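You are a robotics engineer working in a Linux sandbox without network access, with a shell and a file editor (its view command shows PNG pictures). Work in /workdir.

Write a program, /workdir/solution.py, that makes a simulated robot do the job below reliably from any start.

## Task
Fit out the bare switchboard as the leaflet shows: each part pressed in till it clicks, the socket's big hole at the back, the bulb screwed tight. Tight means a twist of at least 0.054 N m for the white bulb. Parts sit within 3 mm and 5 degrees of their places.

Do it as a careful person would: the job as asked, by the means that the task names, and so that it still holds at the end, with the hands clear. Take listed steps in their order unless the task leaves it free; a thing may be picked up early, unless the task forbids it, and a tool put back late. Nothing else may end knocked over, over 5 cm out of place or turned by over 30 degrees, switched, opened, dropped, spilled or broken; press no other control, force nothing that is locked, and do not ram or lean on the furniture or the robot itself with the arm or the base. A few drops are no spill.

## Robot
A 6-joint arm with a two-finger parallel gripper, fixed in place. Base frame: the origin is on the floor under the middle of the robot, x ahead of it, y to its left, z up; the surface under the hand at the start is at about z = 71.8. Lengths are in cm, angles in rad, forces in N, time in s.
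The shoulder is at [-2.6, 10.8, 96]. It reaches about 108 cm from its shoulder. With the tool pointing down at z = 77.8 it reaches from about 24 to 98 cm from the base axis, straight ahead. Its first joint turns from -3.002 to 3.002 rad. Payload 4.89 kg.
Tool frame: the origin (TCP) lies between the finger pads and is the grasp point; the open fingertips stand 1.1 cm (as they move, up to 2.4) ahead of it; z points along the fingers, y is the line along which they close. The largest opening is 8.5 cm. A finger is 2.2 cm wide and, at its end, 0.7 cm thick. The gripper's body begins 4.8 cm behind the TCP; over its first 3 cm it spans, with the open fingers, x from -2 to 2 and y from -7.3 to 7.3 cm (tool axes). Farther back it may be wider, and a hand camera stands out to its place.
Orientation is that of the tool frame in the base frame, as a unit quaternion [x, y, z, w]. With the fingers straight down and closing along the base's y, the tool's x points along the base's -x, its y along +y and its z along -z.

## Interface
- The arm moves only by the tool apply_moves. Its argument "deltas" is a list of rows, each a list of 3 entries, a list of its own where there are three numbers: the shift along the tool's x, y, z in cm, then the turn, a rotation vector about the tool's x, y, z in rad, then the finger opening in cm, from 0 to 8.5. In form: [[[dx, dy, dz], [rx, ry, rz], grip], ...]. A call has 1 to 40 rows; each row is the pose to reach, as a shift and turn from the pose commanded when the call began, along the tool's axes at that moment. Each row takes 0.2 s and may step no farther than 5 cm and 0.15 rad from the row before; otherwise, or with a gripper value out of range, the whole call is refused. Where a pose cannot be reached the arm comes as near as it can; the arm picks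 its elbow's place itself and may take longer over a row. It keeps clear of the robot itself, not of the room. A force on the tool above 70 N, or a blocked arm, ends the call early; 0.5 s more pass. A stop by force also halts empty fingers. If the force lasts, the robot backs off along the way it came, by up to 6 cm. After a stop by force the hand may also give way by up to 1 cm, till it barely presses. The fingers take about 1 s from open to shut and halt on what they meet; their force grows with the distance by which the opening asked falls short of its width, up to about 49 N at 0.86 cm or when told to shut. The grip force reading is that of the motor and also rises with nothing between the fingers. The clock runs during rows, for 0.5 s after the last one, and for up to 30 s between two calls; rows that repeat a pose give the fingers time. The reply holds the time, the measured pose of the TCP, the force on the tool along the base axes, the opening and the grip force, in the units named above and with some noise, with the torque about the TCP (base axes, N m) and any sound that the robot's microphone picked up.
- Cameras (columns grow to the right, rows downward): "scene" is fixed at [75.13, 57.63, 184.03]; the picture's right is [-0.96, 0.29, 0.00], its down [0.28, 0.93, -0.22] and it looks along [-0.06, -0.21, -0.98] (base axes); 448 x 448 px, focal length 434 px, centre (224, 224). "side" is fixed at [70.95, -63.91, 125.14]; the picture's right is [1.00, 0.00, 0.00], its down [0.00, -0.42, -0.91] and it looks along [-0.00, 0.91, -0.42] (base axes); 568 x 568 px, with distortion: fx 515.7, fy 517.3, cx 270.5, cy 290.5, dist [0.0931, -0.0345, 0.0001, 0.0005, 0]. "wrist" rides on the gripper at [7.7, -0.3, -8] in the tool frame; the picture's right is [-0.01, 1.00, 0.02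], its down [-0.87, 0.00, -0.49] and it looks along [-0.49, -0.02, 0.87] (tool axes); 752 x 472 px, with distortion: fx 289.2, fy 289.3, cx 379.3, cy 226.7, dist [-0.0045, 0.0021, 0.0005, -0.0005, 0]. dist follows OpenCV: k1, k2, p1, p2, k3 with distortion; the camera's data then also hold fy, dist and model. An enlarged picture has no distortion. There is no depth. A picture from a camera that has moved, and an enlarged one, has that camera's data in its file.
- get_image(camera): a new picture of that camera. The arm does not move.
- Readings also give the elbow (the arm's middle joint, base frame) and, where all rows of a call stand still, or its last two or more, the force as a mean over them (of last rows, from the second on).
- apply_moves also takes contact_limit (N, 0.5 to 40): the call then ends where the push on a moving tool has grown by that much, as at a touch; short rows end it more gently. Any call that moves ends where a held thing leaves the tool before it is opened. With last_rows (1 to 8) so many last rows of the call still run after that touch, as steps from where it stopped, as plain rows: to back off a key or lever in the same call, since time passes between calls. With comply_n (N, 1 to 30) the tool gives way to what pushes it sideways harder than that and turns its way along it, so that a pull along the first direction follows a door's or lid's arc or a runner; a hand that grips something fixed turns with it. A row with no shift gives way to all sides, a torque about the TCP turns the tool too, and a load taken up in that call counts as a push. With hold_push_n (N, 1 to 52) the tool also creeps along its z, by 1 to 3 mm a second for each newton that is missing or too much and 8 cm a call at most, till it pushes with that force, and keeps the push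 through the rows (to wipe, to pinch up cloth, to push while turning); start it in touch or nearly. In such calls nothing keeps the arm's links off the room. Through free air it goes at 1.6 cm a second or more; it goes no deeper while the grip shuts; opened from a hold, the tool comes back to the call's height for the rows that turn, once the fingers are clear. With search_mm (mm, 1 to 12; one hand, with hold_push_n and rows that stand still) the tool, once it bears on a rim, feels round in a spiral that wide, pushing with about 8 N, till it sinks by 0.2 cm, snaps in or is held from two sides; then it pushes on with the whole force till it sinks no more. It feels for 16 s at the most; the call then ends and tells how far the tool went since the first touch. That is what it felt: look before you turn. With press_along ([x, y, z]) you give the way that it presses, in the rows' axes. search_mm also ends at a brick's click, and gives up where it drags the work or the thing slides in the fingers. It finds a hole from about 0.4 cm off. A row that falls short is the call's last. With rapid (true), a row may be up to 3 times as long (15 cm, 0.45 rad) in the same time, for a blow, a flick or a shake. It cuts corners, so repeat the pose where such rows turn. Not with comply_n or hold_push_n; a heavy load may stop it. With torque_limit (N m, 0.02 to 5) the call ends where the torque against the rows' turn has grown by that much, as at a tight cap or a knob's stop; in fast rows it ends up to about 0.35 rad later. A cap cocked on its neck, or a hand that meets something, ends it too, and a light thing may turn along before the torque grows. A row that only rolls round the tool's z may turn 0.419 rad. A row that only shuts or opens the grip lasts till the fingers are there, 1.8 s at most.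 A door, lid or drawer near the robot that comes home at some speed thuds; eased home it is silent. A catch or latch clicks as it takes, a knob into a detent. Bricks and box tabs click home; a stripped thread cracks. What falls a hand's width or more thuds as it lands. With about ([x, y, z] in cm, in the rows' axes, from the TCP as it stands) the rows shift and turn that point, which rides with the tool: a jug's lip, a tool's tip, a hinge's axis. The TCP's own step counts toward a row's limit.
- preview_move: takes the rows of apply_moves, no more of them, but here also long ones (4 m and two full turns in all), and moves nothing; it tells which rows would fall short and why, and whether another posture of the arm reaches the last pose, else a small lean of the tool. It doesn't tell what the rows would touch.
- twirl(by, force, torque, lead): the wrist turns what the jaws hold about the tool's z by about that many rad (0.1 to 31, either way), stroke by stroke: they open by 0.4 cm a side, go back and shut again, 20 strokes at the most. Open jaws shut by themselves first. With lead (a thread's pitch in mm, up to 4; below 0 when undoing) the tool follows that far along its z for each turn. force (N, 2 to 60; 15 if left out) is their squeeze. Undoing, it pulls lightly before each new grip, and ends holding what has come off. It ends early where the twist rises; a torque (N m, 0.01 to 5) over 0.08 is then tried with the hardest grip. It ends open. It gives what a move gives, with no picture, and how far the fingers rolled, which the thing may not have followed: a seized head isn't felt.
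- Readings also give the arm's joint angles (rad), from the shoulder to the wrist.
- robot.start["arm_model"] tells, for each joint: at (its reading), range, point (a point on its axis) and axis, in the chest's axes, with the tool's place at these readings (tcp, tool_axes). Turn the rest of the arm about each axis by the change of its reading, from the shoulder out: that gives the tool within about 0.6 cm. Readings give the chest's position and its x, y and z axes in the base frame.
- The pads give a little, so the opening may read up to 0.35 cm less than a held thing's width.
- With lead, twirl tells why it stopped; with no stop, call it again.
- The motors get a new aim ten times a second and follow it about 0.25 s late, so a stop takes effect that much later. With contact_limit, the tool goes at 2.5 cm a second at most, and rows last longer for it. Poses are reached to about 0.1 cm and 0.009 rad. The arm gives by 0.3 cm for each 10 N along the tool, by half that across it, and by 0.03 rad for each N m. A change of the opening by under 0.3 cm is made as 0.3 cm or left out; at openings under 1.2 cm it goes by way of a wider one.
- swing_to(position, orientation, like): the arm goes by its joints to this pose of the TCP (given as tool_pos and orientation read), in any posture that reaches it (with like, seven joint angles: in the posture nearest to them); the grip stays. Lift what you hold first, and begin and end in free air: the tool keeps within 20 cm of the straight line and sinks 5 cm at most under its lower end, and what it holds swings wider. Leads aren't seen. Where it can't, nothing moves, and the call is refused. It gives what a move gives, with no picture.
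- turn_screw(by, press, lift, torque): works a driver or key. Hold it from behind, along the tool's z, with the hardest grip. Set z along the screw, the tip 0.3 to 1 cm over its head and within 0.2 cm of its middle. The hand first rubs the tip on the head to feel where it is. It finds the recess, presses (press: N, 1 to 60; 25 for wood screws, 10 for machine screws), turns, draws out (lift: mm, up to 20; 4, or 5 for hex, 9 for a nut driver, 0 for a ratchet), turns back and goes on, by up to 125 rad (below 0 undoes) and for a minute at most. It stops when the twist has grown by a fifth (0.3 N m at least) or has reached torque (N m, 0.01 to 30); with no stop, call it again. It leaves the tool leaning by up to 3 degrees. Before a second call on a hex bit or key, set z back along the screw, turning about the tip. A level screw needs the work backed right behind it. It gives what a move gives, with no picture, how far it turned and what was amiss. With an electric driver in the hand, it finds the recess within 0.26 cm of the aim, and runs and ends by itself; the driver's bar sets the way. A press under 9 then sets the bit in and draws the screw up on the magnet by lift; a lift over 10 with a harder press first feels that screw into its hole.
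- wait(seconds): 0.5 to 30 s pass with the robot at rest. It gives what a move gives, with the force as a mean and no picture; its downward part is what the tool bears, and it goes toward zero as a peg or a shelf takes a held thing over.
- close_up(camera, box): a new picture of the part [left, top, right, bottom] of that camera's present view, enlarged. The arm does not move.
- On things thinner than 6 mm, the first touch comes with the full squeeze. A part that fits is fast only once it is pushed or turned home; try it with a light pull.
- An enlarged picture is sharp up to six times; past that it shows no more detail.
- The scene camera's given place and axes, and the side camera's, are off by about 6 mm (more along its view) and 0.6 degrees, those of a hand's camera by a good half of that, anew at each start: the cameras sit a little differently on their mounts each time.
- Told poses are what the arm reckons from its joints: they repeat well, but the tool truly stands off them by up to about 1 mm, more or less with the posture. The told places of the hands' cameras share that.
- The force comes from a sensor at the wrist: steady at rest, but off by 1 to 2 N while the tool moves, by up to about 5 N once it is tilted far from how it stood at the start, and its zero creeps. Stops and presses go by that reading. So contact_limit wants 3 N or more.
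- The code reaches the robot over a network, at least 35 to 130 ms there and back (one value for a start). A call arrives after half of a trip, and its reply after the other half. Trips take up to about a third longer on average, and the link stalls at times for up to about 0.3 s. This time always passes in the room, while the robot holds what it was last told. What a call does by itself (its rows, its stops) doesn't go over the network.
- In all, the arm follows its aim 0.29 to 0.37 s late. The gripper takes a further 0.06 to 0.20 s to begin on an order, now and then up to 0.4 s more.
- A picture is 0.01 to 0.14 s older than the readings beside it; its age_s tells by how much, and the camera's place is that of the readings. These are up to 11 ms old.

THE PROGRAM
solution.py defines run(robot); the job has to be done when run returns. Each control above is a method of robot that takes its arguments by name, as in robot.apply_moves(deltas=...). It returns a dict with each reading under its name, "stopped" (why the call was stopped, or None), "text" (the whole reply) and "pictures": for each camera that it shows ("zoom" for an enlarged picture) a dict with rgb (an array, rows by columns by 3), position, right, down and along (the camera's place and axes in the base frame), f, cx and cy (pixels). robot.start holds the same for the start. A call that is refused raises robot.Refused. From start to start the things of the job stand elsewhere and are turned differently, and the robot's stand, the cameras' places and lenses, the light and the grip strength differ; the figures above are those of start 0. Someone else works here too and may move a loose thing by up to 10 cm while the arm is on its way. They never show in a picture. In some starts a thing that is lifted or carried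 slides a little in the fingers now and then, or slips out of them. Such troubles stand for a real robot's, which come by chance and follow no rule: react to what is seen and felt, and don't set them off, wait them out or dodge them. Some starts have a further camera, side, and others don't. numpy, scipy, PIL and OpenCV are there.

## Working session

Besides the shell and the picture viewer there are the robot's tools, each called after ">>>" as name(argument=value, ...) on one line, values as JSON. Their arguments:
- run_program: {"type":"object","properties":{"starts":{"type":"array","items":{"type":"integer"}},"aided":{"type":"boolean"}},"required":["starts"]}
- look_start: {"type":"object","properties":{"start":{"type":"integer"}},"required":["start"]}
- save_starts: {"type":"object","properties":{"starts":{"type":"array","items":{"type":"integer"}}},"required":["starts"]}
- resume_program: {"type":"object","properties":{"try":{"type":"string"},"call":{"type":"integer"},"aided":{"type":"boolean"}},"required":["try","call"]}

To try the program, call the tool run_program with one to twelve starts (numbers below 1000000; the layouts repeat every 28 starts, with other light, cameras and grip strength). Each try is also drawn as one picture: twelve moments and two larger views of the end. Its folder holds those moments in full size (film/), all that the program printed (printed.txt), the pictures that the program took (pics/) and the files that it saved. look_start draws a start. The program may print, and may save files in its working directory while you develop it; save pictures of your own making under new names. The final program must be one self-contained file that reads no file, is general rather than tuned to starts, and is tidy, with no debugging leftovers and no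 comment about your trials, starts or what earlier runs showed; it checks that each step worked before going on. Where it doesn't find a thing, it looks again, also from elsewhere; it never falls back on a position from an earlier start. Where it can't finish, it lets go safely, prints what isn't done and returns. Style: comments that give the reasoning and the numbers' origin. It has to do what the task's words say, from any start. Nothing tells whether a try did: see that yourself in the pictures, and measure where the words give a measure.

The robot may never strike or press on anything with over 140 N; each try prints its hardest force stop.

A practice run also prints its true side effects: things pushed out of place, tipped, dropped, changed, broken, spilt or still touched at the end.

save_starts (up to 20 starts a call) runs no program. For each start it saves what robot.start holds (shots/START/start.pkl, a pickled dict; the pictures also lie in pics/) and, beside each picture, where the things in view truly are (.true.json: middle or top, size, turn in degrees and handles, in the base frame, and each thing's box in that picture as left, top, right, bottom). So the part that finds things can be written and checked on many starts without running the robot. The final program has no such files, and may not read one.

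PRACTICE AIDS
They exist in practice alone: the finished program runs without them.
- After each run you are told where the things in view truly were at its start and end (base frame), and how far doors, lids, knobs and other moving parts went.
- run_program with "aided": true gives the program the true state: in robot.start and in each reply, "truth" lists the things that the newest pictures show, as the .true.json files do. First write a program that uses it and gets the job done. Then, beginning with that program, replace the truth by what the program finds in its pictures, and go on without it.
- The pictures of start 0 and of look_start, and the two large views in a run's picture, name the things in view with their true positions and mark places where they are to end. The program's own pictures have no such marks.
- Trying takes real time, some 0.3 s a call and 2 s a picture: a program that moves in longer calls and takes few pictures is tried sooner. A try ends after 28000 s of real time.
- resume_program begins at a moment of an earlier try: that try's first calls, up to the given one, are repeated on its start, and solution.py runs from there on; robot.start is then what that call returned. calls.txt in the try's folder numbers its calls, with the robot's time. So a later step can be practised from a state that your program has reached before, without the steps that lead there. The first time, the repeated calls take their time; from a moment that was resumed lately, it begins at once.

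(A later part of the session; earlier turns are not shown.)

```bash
            if self.check_board(view) is not None:
                return
            share, seen, _ = find_board(view, self.board[:3, 3], shown + 3, [self.scale], self.fitted)
            note("    board sought", share, seen[:3, 3])
            if share > 0.45:
                self.board = levelled(seen, self.board[2, 3])
        raise Trouble("the switchboard was not found again")

    # ---- finding the parts

    def wanted(self):
        return [name for name, _ in STEPS[len(self.fitted):]]

    def inspect(self, point, radius, lost=None):
        """Look at a spot from the left and the right, and bring the map of it up to date. Returns the parts seen."""
        views = [self.look(point, radius, side) for side in (0.35, -0.35)]
        support = Ground(np.r_[point[:2], self.table], self.tray_solids() + self.board_solids(), circle(200, 0))
        sockets = np.vstack([apply(self.tray, RACK_HOLES * self.scale), self.on_board([seat for _, seat in STEPS])])
        others = [(board_shape(self.scale), self.board), (Shape(TRAY_SOLIDS, (), self.scale, 3), shifted(self.tray, -0.1 * Z))]
        others += [(part.shape, self.board @ part.pose) for part in self.fitted]
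        spotter = Spotter(views, support, sockets, others, self.scale)

        def covered(place):
            return norm((place - point)[:2]) < 1.6 * radius - 1 and spotter.shows(place, 2.5)

        kept = [part for part in self.loose if not covered(part.middle)]
        known = kept + [part.at(self.board @ part.pose) for part in self.fitted]
        spotter.others += obstacles(kept)
        found, strange = spotter.parts(sorted(set(self.wanted())), point, 1.6 * radius,
                                       [part for part in self.loose if covered(part.middle)], known, lost)
        self.loose = found + [part for part in kept if all(other.distance(part.middle) > 0 for other in found)]
        self.clutter = strange + [place for place in self.clutter if not covered(place)
                                  and all(part.distance(place) > 1 for part in found)]
        note("    seen", [(p.name, round(float(p.score), 2), round(np.degrees(tilt(p.pose)))) for p in found], len(strange))
        return found

    def search(self, middle, enough, lost=None, spots=14):
        """Inspect spots ever farther round middle, till enough is found. The spots overlap by a part's size."""
        inward = self.inward(middle)
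        offsets = grid((0, 1, -1, 2, -2), (0, 1, -1, 2, -2)) @ [19 * np.cross(Z, inward), 12 * inward]
        for offset in sorted(offsets, key=norm)[:spots]:
            spot = np.r_[(middle + offset)[:2], self.table + 2]
            if not enough() and 40 < norm((spot - self.arm.base)[:2]) < 108:
                self.inspect(spot, 11, lost)

    def survey(self):
        def all_seen():
            seen = [part.name for part in self.loose]
            return all(seen.count(name) >= self.wanted().count(name) for name in self.wanted())
        self.search(self.tray[:3, 3], all_seen, spots=9)

    def find(self, name, last_seen):
        """A part of this name, freshly measured from near. If it is not where it was, seek it round there."""
        def candidates(parts):
            return sorted((part for part in parts if part.name == name), key=lambda part: norm(part.middle - last_seen))

        for sweep in range(4):
            for _ in range(3):
                for part in candidates(self.loose)[:1]:
                    seen = candidates(self.inspect(part.middle, 7))
                    if seen and norm(seen[0].middle - part.middle) < 6:
                        return seen[0]
                    self.loose, last_seen = [other for other in self.loose if other is not part], part.middle
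            if sweep < 3:
                print(f"Looking for the {name}.")
                self.locate_board()
                if sweep:
                    self.locate_tray()
                    self.loose = []
                self.search((last_seen, self.tray[:3, 3], self.board[:3, 3])[sweep], lambda: candidates(self.loose), name)
        raise Lost(f"the {name} is nowhere to be seen")


'''
s=s.replace('''class Bench:''','''class Lost(Trouble):
    """A thing was sought everywhere, in vain."""


class Bench:''')
open(p,'w').write(s)
p='src/34_spot.py'; s=open(p).read()
s=s.replace("def parts(self, names, middle, radius, expected, lost=None):","def parts(self, names, middle, radius, expected, known=(), lost=None):")
s=s.replace("        A lost part may","        Expected parts are only checked, known ones left alone.\n        A lost part may")
s=s.replace(".min() < 0.3 for part in found):",".min() < 0.3 for part in [*found, *known]):").replace("if all(part.distance(place) > 1 for part in found)]","if all(part.distance(place) > 1 for part in [*found, *known])]")
open(p,'w').write(s)
E
cat > src/60_plan.py <<'E'
# ------------------------------------------------------------------ choosing grasps


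Grasp = collections.namedtuple("Grasp", "pose width cost family")  # the tool's pose in the part's frame
Target = collections.namedtuple("Target", "pose cost slack")  # a pose for the part; how far short of it will do
Plan = collections.namedtuple("Plan", "cost grasp opening target")


@functools.lru_cache(None)
def grasps(name, scale):
    """All ways to grip a part: each pair of faces, pitched about the closing axis, at many places on the pads.
    A grasp costs less the more of the faces it covers. Those of one family differ only by a turn of a round part."""
    kind, shape, found = KINDS[name], part_shape(name, scale), []
    for rank, (axis, width, middle, size) in enumerate(kind["grips"]):
        width, y = width * scale, Y if axis is None else axis
        up = X if y is Z else Z
        square = np.column_stack([np.cross(up, y), y, -up])
        face = grid(np.linspace(-0.5, 0.5, 21), [0], np.linspace(-0.5, 0.5, 21)) * [size[0], 0, size[1]] * scale
        hand = np.vstack(hand_points(round(width + 0.2, 1)))
        hand = hand[norm(hand, axis=1) < 8]
        spins = np.radians(range(0, 360, 15)) if kind["folds"] == 0 else [0]
        for pitch, aside, depth in grid(np.radians(range(-180, 180, 12)), (0, 0.4, -0.4, 0.7, -0.7), (0.2, 0.3, 0.4, 0.6, 0.8, 1.1)):
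            pads = face @ turn(Y * pitch) + [aside, 0, -depth]  # the faces, from the middle of the fingertips
            inside = np.minimum(PAD_WIDTH / 2 - abs(pads[:, 0]), -pads[:, 2])
            if inside.max() < 0.45:
                continue
            held = face[inside > 0]
            cost = (1 - min(1, norm(np.ptp(held, axis=0) * [0.4, 0, 1]) / 1.4) + 0.6 * abs(held[:, 0].mean())
                    + 2 * max(0, 0.95 - inside.max()) + 0.3 * abs(aside) + 0.15 * rank)
            for flip in (0,) if axis is None else (0, np.pi):
                T = pose(square @ turn(Z * flip) @ turn(Y * pitch), middle * scale) @ pose(place=(-aside, 0, depth - tip_reach(width)))
                if shape.distance(apply(T, hand)).min() > 0.03:
                    family = len(found)
                    found += [Grasp(pose(turn(Z * spin)) @ T, width, cost, family) for spin in spins]
    return found


def lean(T):
    """How far a tool pose is from pointing straight down."""
    return np.arccos(np.clip(-T[..., 2, 2], -1, 1))


class Planner:
    """Weighs grasps and targets against the arm's reach and the things in the way."""

    MOST_LEAN = 1.4

    def __init__(self, arm, ground):
        self.arm, self.ground = arm, ground

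    def strain(self, T):
        """The cost of a posture; infinite unless the arm can also come down to it from 4 cm above."""
        q = self.arm.joints(T)
        if q is None or self.arm.joints(shifted(T, 4 * Z), least_bend=0.2) is None or self.ground.arm_gap(self.arm.links(T)) < 0:
            return np.inf
        return 0.08 * q[6] ** 2 + 8 * max(0, abs(q[6]) - 2.75) + 2 * max(0, 0.5 - q[3])

    def pick(self, T, width):
        """(cost, opening) for gripping with the tool at T: the wider the fingers can open, the better."""
        if self.ground.hand_gap(T, width) >= 0:
            for cost, more in ((0, 1.6), (0.25, 1.0), (1.0, 0.5)):
                if all(self.ground.hand_gap(T, width + share * more) >= 0 for share in (1, 0.5)):
                    return cost + self.strain(T), width + max(0.4, 0.75 * more)
        return np.inf, None

    def place(self, hold, width, targets, lean_cost, worst=np.inf):
        """The (cost, target) that suits best for a part gripped with the tool at hold in its frame."""
        best = worst, None
        tools = np.array([target.pose for target in targets]) @ hold
        least = np.where(lean(tools) < self.MOST_LEAN, [target.cost for target in targets] + lean_cost * lean(tools), np.inf)
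        for i in np.argsort(least):
            if least[i] >= best[0]:
                break
            short = -min(self.ground.hand_gap(tools[i], width + more) for more in (0, 0.7))
            if short <= targets[i].slack:
                cost = least[i] + self.strain(tools[i]) + (0.9 + short if short > 0 else 0)
                best = min(best, (cost, targets[i]), key=lambda item: item[0])
        return best if best[1] else (np.inf, None)

    def plan(self, part, targets, lean_cost, worst=12.0):
        """The best Plan to bring a part to one of the targets, or None. The likeliest grasps are weighed first."""
        options, best, placings = grasps(part.name, part.scale), None, {}
        holds = np.array([grasp.pose for grasp in options])
        tools = part.pose @ holds
        first = np.where(lean(tools) < self.MOST_LEAN, [grasp.cost for grasp in options] + lean(tools) * (0.5 + lean(tools)), np.inf)
        leans = np.arccos(np.clip(-holds[:, :3, 2] @ np.array([target.pose[2, :3] for target in targets]).T, -1, 1))
        then = np.where(leans < self.MOST_LEAN, [target.cost for target in targets] + lean_cost * leans, np.inf).min(1)
        for i in np.argsort(first + then):
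            if first[i] + then[i] >= worst - 0.05:
                break
            grasp = options[i]
            cost, opening = self.pick(tools[i], grasp.width)
            if first[i] + cost + then[i] < worst:
                if grasp.family not in placings:
                    placings[grasp.family] = self.place(grasp.pose, grasp.width, targets, lean_cost, worst - first[i])
                cost += first[i] + placings[grasp.family][0]
                if cost < worst:
                    worst, best = cost, Plan(cost, grasp, opening, placings[grasp.family][1])
        return best


E
sed -i 's/^import functools/import collections\nimport functools/' src/00_head.py
cat > src/70_job.py <<'E'
# ------------------------------------------------------------------ the job


class Job(Bench):
    """The handling of the parts."""

    PUSHES = (20, 30, 40, 52)  # push fits take 5 to 45 N; the push is raised only till the click
    TWIST = 0.075  # N m: well over the 0.054 asked for, and under the 0.08 from which twirl grips its hardest
    THREAD = 0.45  # how far over its seat the bulb meets the thread
    SEAT_LEAN, REST_LEAN = 3.5, 1.0  # cost for each rad that the tool leans when it fits a part, or sets it down

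    def __init__(self, robot):
        super().__init__(robot)
        self.held_width, self.last_seen = 0.0, None
        self.slid = np.zeros(3)  # how far the robot itself has moved the board

    # ---- where parts go

    def seats(self, part):
        """The Targets at which the part looks the same in its seat. Pushed 6 mm in, it stays there by itself."""
        turns = part.kind["folds"] or 24
        home = self.board @ pose(place=np.multiply(STEPS[len(self.fitted)][1], self.scale))
        slack = 0 if part.name == "bulb" else part.kind["depth"] * self.scale - 0.6
        return [Target(home @ pose(turn(Z * 2 * np.pi * i / turns)), 0, slack) for i in range(turns)]

    def nearest_seat(self, part):
        seat = min((target.pose for target in self.seats(part)), key=lambda T: norm(T[:3, 0] - part.pose[:3, 0]))
        if part.kind["folds"] == 0:
            return pose(turn_onto(part.pose[:3, 2], Z) @ part.pose[:3, :3], seat[:3, 3])
        return seat

    def rests(self, part, ground):
        """Targets on the freest spots of the tray: standing, or else lying with the foot away from the robot."""
        spots = apply(self.tray, grid(np.arange(-12, 12.1, 1.5), np.arange(-8, 8.1, 1.5), [TRAY_TOP]) * self.scale)
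        radii = np.arange(0, 6.1, 0.5)
        rings = np.array([circle(radius, 0) for radius in radii])
        free = np.cumprod((ground.gaps(spots[:, None, None] + rings, ground.tight) > -0.1).all(2), 1).sum(1) * 0.5 - 0.5
        worth = free - 0.1 * np.maximum(0, norm((spots - self.arm.base)[:, :2], axis=1) - 62)
        chosen = []
        for i in np.argsort(-worth):
            if free[i] > 0.8 * part.shape.radius and len(chosen) < 4 and all(norm(spots[i] - spots[j]) > 5 for j in chosen):
                chosen.append(i)
        targets = []
        for i, up, yaw in itertools.product(chosen, [Z, X] + [-X, Y, -Y] * (part.kind["folds"] > 0), np.radians(range(0, 360, 20))):
            R = turn(Z * yaw) @ turn_onto(up, Z)
            T = pose(R, spots[i] - np.r_[(R @ part.shape.middle)[:2], (part.shape.corners @ R[2]).min()])
            lying = 0 if up is Z else 5 - 2 * R[:, 2] @ self.inward(spots[i])
            targets.append(Target(T, 0.8 + lying + 0.2 * (worth.max() - worth[i]), 0))
        if not targets:
            raise Trouble("there is no free spot on the tray")
        return targets

    def squared(self, part):
        """Turn a round part's frame about its axis so that its y is level, which gives level grasps."""
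        if part.kind["folds"] == 0:
            z = part.pose[:3, 2]
            y = unit(np.cross(z, Z if abs(z[2]) < 0.99 else self.board[:3, 0]))
            part.pose = pose(np.column_stack([np.cross(y, z), y, z]), part.pose[:3, 3])
        return part

    # ---- gripping and letting go

    def holding(self):
        return self.held and abs(self.arm.width - self.held_width) < 0.45 and self.arm.state["grasp_force"] > 4

    def require_hold(self):
        if not self.holding():
            raise Trouble(f"the {self.held.name} is not, or no longer, rightly in the fingers")

    def pick(self, part, plan):
        arm, grasp = self.arm, plan.grasp
        arm.opening = WIDE_OPEN
        self.travel(shifted(part.pose @ grasp.pose, 4 * Z))
        # Someone may have moved it while the arm was on its way.
        others = obstacles(other for other in self.loose if other is not part) + [(board_shape(self.scale), self.board)]
        seen = part.refit([self.zoom(part.middle, 4.5)], (0.3, 0.15, 0.1), others, slack=(0.01, 0.01, 0.03, 0.15, 0.15, 0.02))
        note("    last look", seen.score, seen.middle - part.middle)
        if seen.score < 0.35:
            raise Trouble(f"the {part.name} is no longer where it was")
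        T = seen.pose @ grasp.pose
        arm.opening = plan.opening
        arm.follow([shifted(T, 4 * Z)] * 3)
        if arm.move(T, 0.5, contact_limit=5) and arm.pose[2, 3] - T[2, 3] > 0.2:
            raise Trouble(f"the hand met something over the {part.name}")
        # The glass gets a light grip of about 20 N; all else the hardest, so that it doesn't slide when pressed in.
        arm.jaws(grasp.width - 0.35 if part.name == "bulb" else 0)
        self.held, self.held_width = seen.at(inverse(arm.pose) @ seen.pose), grasp.width
        self.held.pose = pose(grasp.pose[:3, :3].T, inverse(grasp.pose)[:3, 3] + (inverse(arm.pose) @ T)[:3, 3] * [1, 0, 1])
        note("    grip", grasp.width, arm.width, arm.state["grasp_force"], arm.force)
        if not self.holding():
            self.held = None
            arm.jaws(plan.opening)
            raise Trouble(f"the fingers did not close on the {part.name} as they should")
        self.loose.remove(part)
        arm.rise(1.6, 0.5)
        arm.rise(2.4, 1.0)
        self.require_hold()

    def measure_held(self):
        """See how the part sits in the fingers. It can slide along the pads and turn about the closing axis."""
        self.require_hold()
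        view = self.eyes.zoom(apply(self.arm.pose, self.held.middle), self.held.shape.radius + 0.8)
        tool = self.eyes.tool(view)

        def fit(x=0.0, z=0.0, pitch=0.0):
            guess = tool @ shifted(turned(self.held.pose, Y * pitch, 1.6 * Z), (x, 0, z))
            return self.held.at(guess).refit([view], (0.4, 0.25, 0.15, 0.08, 0.05),
                                             slack=(0.02, 0.15, 0.02, 0.3, 0.1, 0.3), axes=tool[:3, :3])

        best = fit()
        if best.score < 0.6:
            other = ranked([fit(*start) for start in grid((-0.6, 0, 0.6), (-0.6, 0, 0.6), (-0.35, 0, 0.35))])[0]
            best = other if other.score > best.score + 0.08 else best
        note("    held", best.score, apply(inverse(tool), best.middle) - self.held.middle, turn_vector(inverse(tool) @ best.pose @ inverse(self.held.pose)))
        if best.score > 0.25:
            self.held = best.at(inverse(tool) @ best.pose)

    def let_go(self):
        """Open just enough, and rise. The part is noted as lying where the hand left it."""
        arm, part = self.arm, self.held.at(self.arm.pose @ self.held.pose)
        arm.ease()
        arm.jaws(arm.width + 0.7)
        self.held, self.last_seen = None, part.middle
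        self.loose.append(part)
        arm.rise(2, 0.7)
        arm.rise(3)
        return part

    def set_down(self):
        """Put the held part on the tray, upright if this grip allows, so that it can be gripped anew."""
        self.measure_held()
        ground, hold = self.ground(), inverse(self.held.pose)
        _, target = Planner(self.arm, ground).place(hold, self.held_width, self.rests(self.held, ground), self.REST_LEAN)
        if target is None:
            raise Trouble(f"there is no way to set the {self.held.name} down")
        self.travel(shifted(target.pose @ hold, 4 * Z))
        self.measure_held()
        self.arm.move(shifted(target.pose @ inverse(self.held.pose), 0.6 * Z), 0.5, contact_limit=5)
        if not self.arm.state["stopped"]:
            self.arm.move(shifted(self.arm.aim, -1.4 * Z), 0.12, contact_limit=3.5)
        note("    set down", (inverse(target.pose) @ self.arm.pose @ self.held.pose)[:3, 3], np.degrees(tilt(target.pose)), np.degrees(lean(self.arm.pose)))
        self.let_go()

    # ---- fitting

    def push_home(self, height):
        """Push ever harder till the click. height() tells how far the part still stands over its seat."""
        clicks = self.arm.clicks
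        for force in self.PUSHES:
            self.arm.push(force)
            note("    push", force, height(), self.arm.force, self.arm.state["stopped"])
            if self.arm.clicks > clicks:
                break
        self.arm.ease()

    def insert(self):
        """Bring the held part into its seat, and press it home if the fingers have room to follow it."""
        arm, name, depth = self.arm, self.held.name, self.held.kind["depth"] * self.scale
        self.measure_held()
        ground = self.ground()
        _, target = Planner(arm, ground).place(inverse(self.held.pose), self.held_width, self.seats(self.held), self.SEAT_LEAN)
        if target is None:
            return self.set_down()
        seat = inverse(self.board) @ target.pose
        self.travel(shifted(target.pose @ inverse(self.held.pose), 4 * Z))

        def aim():
            """Part and board are measured from one posture, so the errors of the arm and the mount cancel."""
            self.measure_held()
            board = self.check_board(self.zoom(arm.pose[:3, 3], 15))
            if board is None:
                raise Trouble("the switchboard is no longer where it was")
            return levelled(board) @ seat @ inverse(self.held.pose)

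        def height():
            return arm.pose[2, 3] - home[2, 3]

        for _ in range(3):
            home = aim()
            if arm.move(shifted(home, (depth + 0.3) * Z), 0.5, contact_limit=5):
                raise Trouble(f"the {name} met something on its way to the seat")
            arm.stay()
            arm.tare()
            arm.move(shifted(home, (arm.aim - arm.pose)[:3, 3] * [0.5, 0.5, 0]), 0.2, contact_limit=5)
            self.require_hold()
            note("    touch", height(), (arm.pose - home)[:2, 3], np.degrees(lean(home)))
            if height() > depth - 0.3:  # on the rim, or only binding: a plain push tells which
                arm.push(9)
                note("    light push", height())
            if height() > depth - 0.3:
                arm.push(10, search_mm=3)
                note("    search", height(), (arm.pose - home)[:2, 3], arm.state["stopped"])
            if height() < depth - 0.3:
                break
            arm.ease()
            arm.rise(1.5, 0.7)
            arm.stay()
        else:
            raise Trouble(f"the {name} does not enter its seat")
        short = -ground.hand_gap(home, self.held_width)
        if name == "bulb":
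            if height() > self.THREAD + 0.25:
                arm.push(6)
        elif short < 0.1:
            self.push_home(height)
        else:
            arm.push(12)
        return self.let_go()

    def over_seat(self, part, z, opening, axis=None, leans=(0,), sweep=(0,)):
        """Go over a part that stands in its seat. Returns the tool pose with the fingertips at z of the seated part."""
        planner, seat = Planner(self.arm, self.ground(part)), self.nearest_seat(part)
        yaws = np.radians(range(0, 360, 15)) if axis is None else heading(axis) + np.array([-0.5, 0.5]) * np.pi
        tools = [seat @ pose(turn(Z * yaw) @ DOWN @ turn(Y * angle), z * Z) @ pose(place=-tip_reach(opening) * Z)
                 for yaw in yaws for angle in leans]

        def cost(T):
            blocked = sum(planner.ground.hand_gap(T @ pose(turn(Z * roll)), opening) < 0 for roll in sweep)
            return planner.strain(T) + 3 * lean(T) + 10 * blocked

        T = min(tools, key=cost)
        if cost(T) >= 10 * (len(sweep) // 2 + 1):
            raise Trouble(f"the hand can't get at the {part.name} in its seat")
        on_board = inverse(self.board) @ T
        self.arm.opening = opening
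        self.travel(shifted(T, 4 * Z))
        self.arm.stay()
        board = self.check_board(self.zoom(T[:3, 3], 15))
        if board is None:
            raise Trouble("the switchboard is no longer where it was")
        return levelled(board) @ on_board

    def press(self, part):
        """Press a part that stands in its seat home with the fingertips."""
        arm, (axis, opening, z) = self.arm, part.kind["press"]
        home = self.over_seat(part, z * self.scale, opening * self.scale, axis, leans=(0, 0.15, -0.15))
        arm.move(shifted(home, 2 * Z), 0.5, contact_limit=5)
        arm.move(home, 0.25, contact_limit=5)
        self.push_home(lambda: arm.pose[2, 3] - home[2, 3])
        arm.rise(4)
        arm.jaws(5)

    def screw(self, part):
        """Screw in the bulb that stands in its holder. True once it stays put against the twist asked for."""
        arm, (_, width, middle, _) = self.arm, part.kind["grips"][0]
        opening = width * self.scale + 1.8
        home = self.over_seat(part, (middle[2] - 1.1) * self.scale, opening, sweep=np.arange(-2, 2.1, 0.5))
        if arm.move(shifted(home, self.THREAD * Z), 0.5, contact_limit=5):
            raise Trouble("the hand met something over the bulb")
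        tight = False
        for _ in range(6):
            reply = arm.call("twirl", by=10, force=20, torque=self.TWIST, lead=2.5)
            note("    twirl", reply["stopped"], reply["fingers rolled"], (arm.pose - home)[:3, 3])
            tight = "torque asked" in (reply["stopped"] or "") and reply["fingers rolled"] < 0.4
            if tight:
                break
        arm.jaws(opening)
        arm.rise(5.5, 1.0)
        return tight

    def seated(self, part):
        """Whether two fresh views show the part in its seat, to within 2 mm and 3 degrees."""
        seat = inverse(self.board) @ self.nearest_seat(part)
        self.arm.opening = WIDE_OPEN
        views = [self.look(part.middle, 7, side) for side in (0.35, -0.35)]
        if self.check_board(views[1]) is None:
            self.locate_board()
            views = [self.look(apply(self.board @ seat, part.shape.middle), 7, side) for side in (0.35, -0.35)]
        others = [(board_shape(self.scale), self.board)] + [(other.shape, self.board @ other.pose) for other in self.fitted]
        seen = ranked([part.at(shifted(self.board @ seat, up * Z)).refit(views, (0.3, 0.15, 0.1), others, slack=(0.01, 0.01, 0.05, 1, 1, 1))
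                       for up in (0, 0.4, 0.8)])[0]
        off = inverse(self.board @ seat) @ seen.pose
        note("    seated", seen.score, off[:3, 3], turn_vector(off))
        part.pose = seen.pose
        return seen.score > 0.4 and norm(apply(off, part.shape.middle) - part.shape.middle) < 0.22 and tilt(off) < 0.05

    # ---- moving the board

    def slide_board(self, way):
        """Slide the board by the wall between two empty front holes, or else by a part fitted there."""
        arm, planner = self.arm, Planner(self.arm, self.ground())
        if len(self.fitted) < 6:
            width = 3.46 * self.scale
            tools = [self.board @ pose(turn(Z * yaw) @ DOWN @ turn(Y * angle), np.multiply((-2.35, -4, -1.1), self.scale))
                     @ pose(place=-tip_reach(width) * Z) for yaw in (np.pi / 2, -np.pi / 2) for angle in (0, 0.2, -0.2, 0.4, -0.4)]
            handles = [(2 * lean(T), T, width) for T in tools]
        else:
            part = self.fitted[5:7][-1]
            tools = [(self.board @ part.pose @ grasp.pose, grasp) for grasp in grasps(part.name, self.scale) if lean(grasp.pose) < 0.7]
            handles = [(2 * lean(T) + grasp.cost, T, grasp.width) for T, grasp in tools if planner.ground.hand_gap(T, grasp.width + 0.8) > 0.1]
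        cost, T, width = min(((cost + planner.strain(T) + planner.strain(shifted(T, way)), T, width) for cost, T, width in handles),
                             key=lambda item: item[0], default=(np.inf, None, 0))
        if cost == np.inf:
            raise Trouble("the switchboard can't be gripped")
        handle, before = inverse(self.board) @ T, self.board[:3, 3]
        arm.opening = width + 0.8
        self.travel(shifted(T, 4 * Z))
        if self.check_board(self.zoom(T[:3, 3], 15)) is None:
            raise Trouble("the switchboard is no longer where it was")
        if arm.move(self.board @ handle, 0.5, contact_limit=5):
            raise Trouble("the hand met something over the switchboard")
        arm.jaws(0)
        start = arm.pose[:3, 3]
        arm.move(shifted(arm.aim, way), 0.4, contact_limit=25)
        note("    slid", way, arm.pose[:3, 3] - start, arm.force, arm.state["stopped"])
        arm.follow([shifted(arm.aim, (arm.pose - arm.aim)[:3, 3])] * 2)  # let the arm unwind before the fingers open
        moved = (arm.pose[:3, 3] - start) * [1, 1, 0]
        self.board, self.slid = shifted(self.board, moved), self.slid + moved
        arm.jaws(width + 0.8)
        arm.rise(5, 1.0)
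        self.locate_board()

    def bring_within_reach(self):
        """The bulb can only be screwed from straight above. If a seat is too far for that, draw the board nearer
        by the shortest way that brushes nothing."""
        tops = self.on_board([(x, y, 12.5 if name == "bulb" else 8) for name, (x, y, _) in STEPS[len(self.fitted):]])

        def within(way, bend):
            return all(self.arm.joints(pose(DOWN, top + way), least_bend=bend) is not None for top in tops)

        if within(0, 0.25):
            return
        ground, ways = self.ground(with_board=False), []
        rim = self.on_board([point for point, _, _ in along_outline(oblong(26.6, 16.6, 0.2 - BOARD_HEIGHT), 0.5)])
        for angle in np.radians(range(-50, 51, 10)):
            direction = turn(Z * angle) @ self.inward(self.board[:3, 3])
            way = next((direction * far for far in np.arange(1, 22, 0.5) if within(direction * far, 0.38)), None)
            if way is not None:
                brushed = sum((ground.gaps(rim + way * share, ground.tight) < 0).sum() for share in (0.33, 0.67, 1))
                ways.append((norm(way) + 0.3 * brushed, way))
        if not ways:
            raise Trouble("the switchboard is out of reach")
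        self.slide_board(min(ways, key=lambda item: item[0])[1])

    # ---- the steps

    def make_room(self, part):
        """No grasp is free: set the nearest neighbour aside that can be gripped."""
        for other in sorted(self.loose, key=lambda other: norm(other.middle - part.middle))[1:4]:
            ground = self.ground(self.squared(other))
            targets = [target for target in self.rests(other, ground) if norm(target.pose[:3, 3] - part.middle) > 9]
            plan = Planner(self.arm, ground).plan(other, targets, self.REST_LEAN) if targets else None
            if plan and norm(other.middle - part.middle) < 9:
                self.pick(other, plan)
                self.clutter.append(other.middle)  # so that it isn't put back there
                self.set_down()
                self.last_seen = part.middle
                return
        raise Trouble(f"there is no way to grip the {part.name}")

    def choose(self, part):
        """(Plan, whether it leads straight to the seat). A part that lies awkwardly is first stood up on the tray."""
        ground = self.ground(self.squared(part))
        planner = Planner(self.arm, ground)
        # The bulb's cap finds the wide bore at any lean of the tool, and the bulb doesn't stand safely by itself.
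        direct = planner.plan(part, self.seats(part), self.REST_LEAN if part.name == "bulb" else self.SEAT_LEAN)
        if direct and (tilt(part.pose) < 0.6 or part.name == "bulb"):
            return direct, True
        rests = [target for target in self.rests(part, ground) if part.name != "bulb" or tilt(target.pose) > 1]
        detour = planner.plan(part, rests, self.REST_LEAN, direct.cost if direct else 14)
        return (detour, False) if detour else (direct, True)

    def advance(self, name):
        """Take the next part one move nearer to being fitted. True once it is."""
        clicks = self.arm.clicks
        if self.held:
            part = self.insert() if self.held.name == name else self.set_down()
        else:
            self.bring_within_reach()
            self.arm.opening = WIDE_OPEN
            part = self.find(name, self.last_seen)
            self.last_seen, off = part.middle, inverse(self.nearest_seat(part)) @ part.pose
            if norm(off[:2, 3]) > 0.4 or off[2, 3] > part.kind["depth"] * self.scale - 0.15 or norm(turn_vector(off)) > 0.2:
                plan, direct = self.choose(part)
                if plan is None and self.clutter:  # what isn't a part may be a mere stain; the hand feels its way
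                    self.clutter = []
                    plan, direct = self.choose(part)
                if plan is None:
                    return self.make_room(part)
                note("    plan", direct, plan.cost, np.degrees([lean(part.pose @ plan.grasp.pose), lean(plan.target.pose @ plan.grasp.pose)]), plan.grasp.width, plan.opening)
                self.pick(part, plan)
                part = self.insert() if direct else self.set_down()
        if part is None:
            return False
        fast = self.screw(part) if name == "bulb" else True
        if name != "bulb" and self.arm.clicks == clicks:
            self.press(part)
        if not (self.seated(part) and fast):
            raise Trouble(f"the {name} is not home yet")
        self.loose.remove(part)
        self.fitted.append(part.at(inverse(self.board) @ self.nearest_seat(part)))
        return True

    def recover(self, keep):
        """Get clear after a mishap and take stock. A part still in the fingers is kept there or set down."""
        arm = self.arm
        arm.stay()
        if self.held and (arm.width < 0.6 or arm.state["grasp_force"] < 4):
            print(f"The {self.held.name} has slipped out of the fingers.")
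            self.held, self.last_seen = None, arm.pose[:3, 3]
        if abs(arm.force[2]) > 8:
            arm.ease()
        arm.rise(max(0.5, self.table + 16 - arm.pose[2, 3]), 1.5)
        self.locate_board()
        if self.held and not (keep and self.holding()):
            self.held_width = arm.width
            self.set_down()

    def fit_next(self):
        name, troubles = self.wanted()[0], 0
        self.last_seen = self.tray[:3, 3]
        note("==", name, self.arm.state["time"], time.process_time())
        mishap = False
        for _ in range(14):
            try:
                if mishap:
                    self.recover(keep=troubles % 3 > 0)
                mishap = False
                if self.advance(name):
                    return
            except Lost:
                raise
            except (Trouble, self.arm.robot.Refused) as trouble:
                print(f"Trying again: {trouble}.")
                mishap, troubles = True, troubles + 1
        raise Trouble(f"the {name} could not be fitted")

    def put_board_back(self):
        for share in (1, 0.8, 0.6):
            try:
                if norm(self.slid) > 2.5:
                    self.slide_board(-share * self.slid)
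            except Trouble as trouble:
                print(f"Trying again: {trouble}.")
                self.recover(keep=False)

    def leave(self):
        """End with empty fingers, well over the work."""
        if self.held:
            self.recover(keep=False)
        self.put_board_back()
        self.arm.rise(max(0.5, self.table + 25 - self.arm.pose[2, 3]))


def run(robot):
    job = Job(robot)
    try:
        job.look_round()
        job.survey()
        while job.wanted():
            job.fit_next()
    except (Trouble, robot.Refused) as trouble:
        print(f"Giving up: {trouble}.")
    try:
        job.leave()
    except (Trouble, robot.Refused) as trouble:
        print(f"Could not tidy up: {trouble}.")
    print("Not fitted: " + ", ".join(job.wanted()) + "." if job.wanted() else "All parts are fitted, and the bulb is tight.")
E
sed -i '1i import time  # DEV' src/01_note.py
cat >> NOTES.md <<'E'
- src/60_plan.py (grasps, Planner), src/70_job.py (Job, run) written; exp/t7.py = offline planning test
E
cat > exp/t7.py <<'E'
from lib import *
from multiprocessing import Pool
import os
def world(s):
    d=load(f'011_start{s}'); j=Job.__new__(Job); j.arm=Arm(Fake(shot(s)))
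    j.table,j.scale,j.board,j.tray,j.leaflet=[d[k] for k in ('table','scale','board','tray','leaflet')]; j.loose=[];j.clutter=[];j.fitted=[];j.held=None
    f=f'exp/w{s}.pkl'
    if not os.path.exists(f):
        it=iter(range(d['first'],len(d['pics']))); j.look=lambda *a:hview(d,next(it))
        for i in range(d['first'],len(d['pics']),2):
            v=hview(d,i); j.inspect(v.on_level(v.size/2,j.table+2),11)
        pickle.dump(([(p.name,p.pose) for p in j.loose],j.clutter),open(f,'wb'))
    L,j.clutter=pickle.load(open(f,'rb')); j.loose=[Part(n,j.scale,T) for n,T in L]
    return j
def f(s):
    j=world(s); o=f'{s} ({len(j.loose)}):'
    def slide(way):
        nonlocal o; j.board=shifted(j.board,way); o+=f' SLIDE{way[:2]}'
    j.slide_board=slide; t0=time.time()
    for name,_ in STEPS:
        j.bring_within_reach(); c=[p for p in j.loose if p.name==name]; p=c[0] if c else Part(name,j.scale,np.eye(4))
        if c:
            t=time.time(); pl,direct=j.choose(p); t=time.time()-t
            if pl is None: o+=f' {name} NONE'
            else:
                a,b=np.degrees([lean(p.pose@pl.grasp.pose),lean(pl.target.pose@pl.grasp.pose)])
                if pl.cost>2 or t>3: o+=' | %s t%d %s c%.1f %d/%d %.0fs'%(name,np.degrees(tilt(p.pose)),'D' if direct else 'R%d'%np.degrees(tilt(pl.target.pose)),pl.cost,a,b,t)
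            j.loose.remove(p)
        else: o+=f' {name} unseen'
        j.fitted.append(p.at(inverse(j.board)@j.seats(p)[0].pose))
    print(o,'T%.0f'%(time.time()-t0),flush=True)
import lib; lib.note=lambda *a:0
if __name__=='__main__':
    with Pool(2) as p: p.map(f,[int(a) for a in sys.argv[1:]] or (0,1,2,4,9,10,13,19,21,23,26),1)
E
time python3 exp/t7.py 2>&1 | tail -30
```

```text
1 (12): | pilot lamp t89 R0 c3.7 41/48 2s T10
0 (12): | pilot lamp t85 R0 c3.6 37/48 2s | bulb t75 D c2.2 15/59 0s T9
4 (12): | pilot lamp t102 R90 c5.4 6/6 2s | fuse carrier t109 R90 c5.2 13/6 2s T10
2 (12): | pilot lamp t88 R0 c3.3 28/59 2s | fuse carrier t127 R90 c5.8 7/29 2s T9
9 (12): | pilot lamp t88 R0 c2.9 32/59 2s T9
10 (12): | pilot lamp t87 R90 c4.4 2/0 2s | fuse carrier t111 R90 c4.8 3/18 2s | bulb t76 D c2.3 4/72 0s T10
19 (12): | socket t14 D c2.3 9/24 1s | pilot lamp t87 R0 c3.6 27/59 2s T9
13 (12): SLIDE[-0.93 -0.36] pilot lamp NONE T10
21 (12): SLIDE[-6.83 -1.55] T9
23 (12): SLIDE[-3.98 -2.1 ] | adaptor t89 R90 c4.7 14/6 1s | bulb t100 R90 c7.0 34/44 0s T9
26 (11): | pilot lamp t89 R90 c4.5 0/0 2s fuse carrier unseen | bulb t74 D c3.0 20/59 0s T8
real	3m56.943s
user	7m20.393s
sys	0m2.275s
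```

```bash
cd /workdir && ls -la . src exp && wc -l src/*.py
```

```text
.:
total 112
drwxr-xr-x  9 agent agent  4096 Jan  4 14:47 .
drwxr-xr-x 22 root  root   4096 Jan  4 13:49 ..
-rw-r--r--  1 agent agent    92 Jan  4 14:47 env.sh
drwxr-xr-x  2 agent agent  4096 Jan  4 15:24 exp
-rw-r--r--  1 agent agent  1454 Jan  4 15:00 lib.py
-rw-r--r--  1 agent agent   632 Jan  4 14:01 mont.py
drwxr-xr-x  2 agent agent  4096 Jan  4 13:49 pics
drwxr-xr-x 24 agent agent  4096 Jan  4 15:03 runs
drwxr-xr-x 42 agent agent  4096 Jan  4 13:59 shots
-rw-r--r--  1 agent agent 55538 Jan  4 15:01 solution.py
drwxr-xr-x  2 agent agent  4096 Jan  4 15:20 src
drwxr-xr-x  3 agent agent  4096 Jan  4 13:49 start0
-rw-r--r--  1 agent agent   766 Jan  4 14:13 tr.py
drwxr-xr-x  2 agent agent  4096 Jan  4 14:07 v

exp:
total 148
drwxr-xr-x 2 agent agent 4096 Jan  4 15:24 .
drwxr-xr-x 9 agent agent 4096 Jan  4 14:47 ..
-rw-r--r-- 1 agent agent 4492 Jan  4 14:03 base.py
-rw-r--r-- 1 agent agent 1198 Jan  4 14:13 cal.pkl
-rw-r--r-- 1 agent agent 1209 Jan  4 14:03 e1.py
-rw-r--r-- 1 agent agent  674 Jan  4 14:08 e2.py
-rw-r--r-- 1 agent agent 2372 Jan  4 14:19 e3.py
-rw-r--r-- 1 agent agent 5163 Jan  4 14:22 e4.py
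-rw-r--r-- 1 agent agent 1175 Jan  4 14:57 e5.py
-rw-r--r-- 1 agent agent 1966 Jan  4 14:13 fitboard.py
-rw-r--r-- 1 agent agent  710 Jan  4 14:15 fithand.py
-rw-r--r-- 1 agent agent 2143 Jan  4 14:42 fitleaf.py
-rw-r--r-- 1 agent agent 4239 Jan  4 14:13 fitlib.py
-rw-r--r-- 1 agent agent 4419 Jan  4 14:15 fitparts.py
-rw-r--r-- 1 agent agent 1302 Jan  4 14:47 t1.py
-rw-r--r-- 1 agent agent  551 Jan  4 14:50 t2.py
-rw-r--r-- 1 agent agent  632 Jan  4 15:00 t3.py
-rw-r--r-- 1 agent agent  347 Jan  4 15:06 t4.py
-rw-r--r-- 1 agent agent 2243 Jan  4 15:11 t5.py
-rw-r--r-- 1 agent agent  446 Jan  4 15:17 t6.py
-rw-r--r-- 1 agent agent 1824 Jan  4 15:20 t7.py
-rw-r--r-- 1 agent agent 2903 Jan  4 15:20 w0.pkl
-rw-r--r-- 1 agent agent 3065 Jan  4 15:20 w1.pkl
-rw-r--r-- 1 agent agent 2741 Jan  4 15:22 w10.pkl
-rw-r--r-- 1 agent agent 3065 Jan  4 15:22 w13.pkl
-rw-r--r-- 1 agent agent 2741 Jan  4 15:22 w19.pkl
-rw-r--r-- 1 agent agent 3011 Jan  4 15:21 w2.pkl
-rw-r--r-- 1 agent agent 2795 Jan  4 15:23 w21.pkl
-rw-r--r-- 1 agent agent 2741 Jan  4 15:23 w23.pkl
-rw-r--r-- 1 agent agent 2510 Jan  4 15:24 w26.pkl
-rw-r--r-- 1 agent agent 2579 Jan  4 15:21 w4.pkl
-rw-r--r-- 1 agent agent 2741 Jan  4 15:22 w9.pkl
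-rw-r--r-- 1 agent agent 1425 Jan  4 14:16 x.py

src:
total 136
drwxr-xr-x 2 agent agent  4096 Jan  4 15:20 .
drwxr-xr-x 9 agent agent  4096 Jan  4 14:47 ..
-rw-r--r-- 1 agent agent  1924 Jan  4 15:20 00_head.py
-rw-r--r-- 1 agent agent   231 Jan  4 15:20 01_note.py
-rw-r--r-- 1 agent agent  5835 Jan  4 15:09 10_shape.py
-rw-r--r-- 1 agent agent  9364 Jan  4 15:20 20_parts.py
-rw-r--r-- 1 agent agent 10871 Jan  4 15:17 30_vision.py
-rw-r--r-- 1 agent agent  6024 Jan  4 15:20 32_find.py
-rw-r--r-- 1 agent agent 10414 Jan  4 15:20 34_spot.py
-rw-r--r-- 1 agent agent  7350 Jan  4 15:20 40_arm.py
-rw-r--r-- 1 agent agent  2587 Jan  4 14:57 42_eyes.py
-rw-r--r-- 1 agent agent  2821 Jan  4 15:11 45_ground.py
-rw-r--r-- 1 agent agent 16879 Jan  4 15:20 50_bench.py
-rw-r--r-- 1 agent agent  5675 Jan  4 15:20 60_plan.py
-rw-r--r-- 1 agent agent 23622 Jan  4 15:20 70_job.py
    85 src/00_head.py
     8 src/01_note.py
   111 src/10_shape.py
   153 src/20_parts.py
   198 src/30_vision.py
    97 src/32_find.py
   176 src/34_spot.py
   132 src/40_arm.py
    48 src/42_eyes.py
    53 src/45_ground.py
   323 src/50_bench.py
   101 src/60_plan.py
   458 src/70_job.py
  1943 total
```

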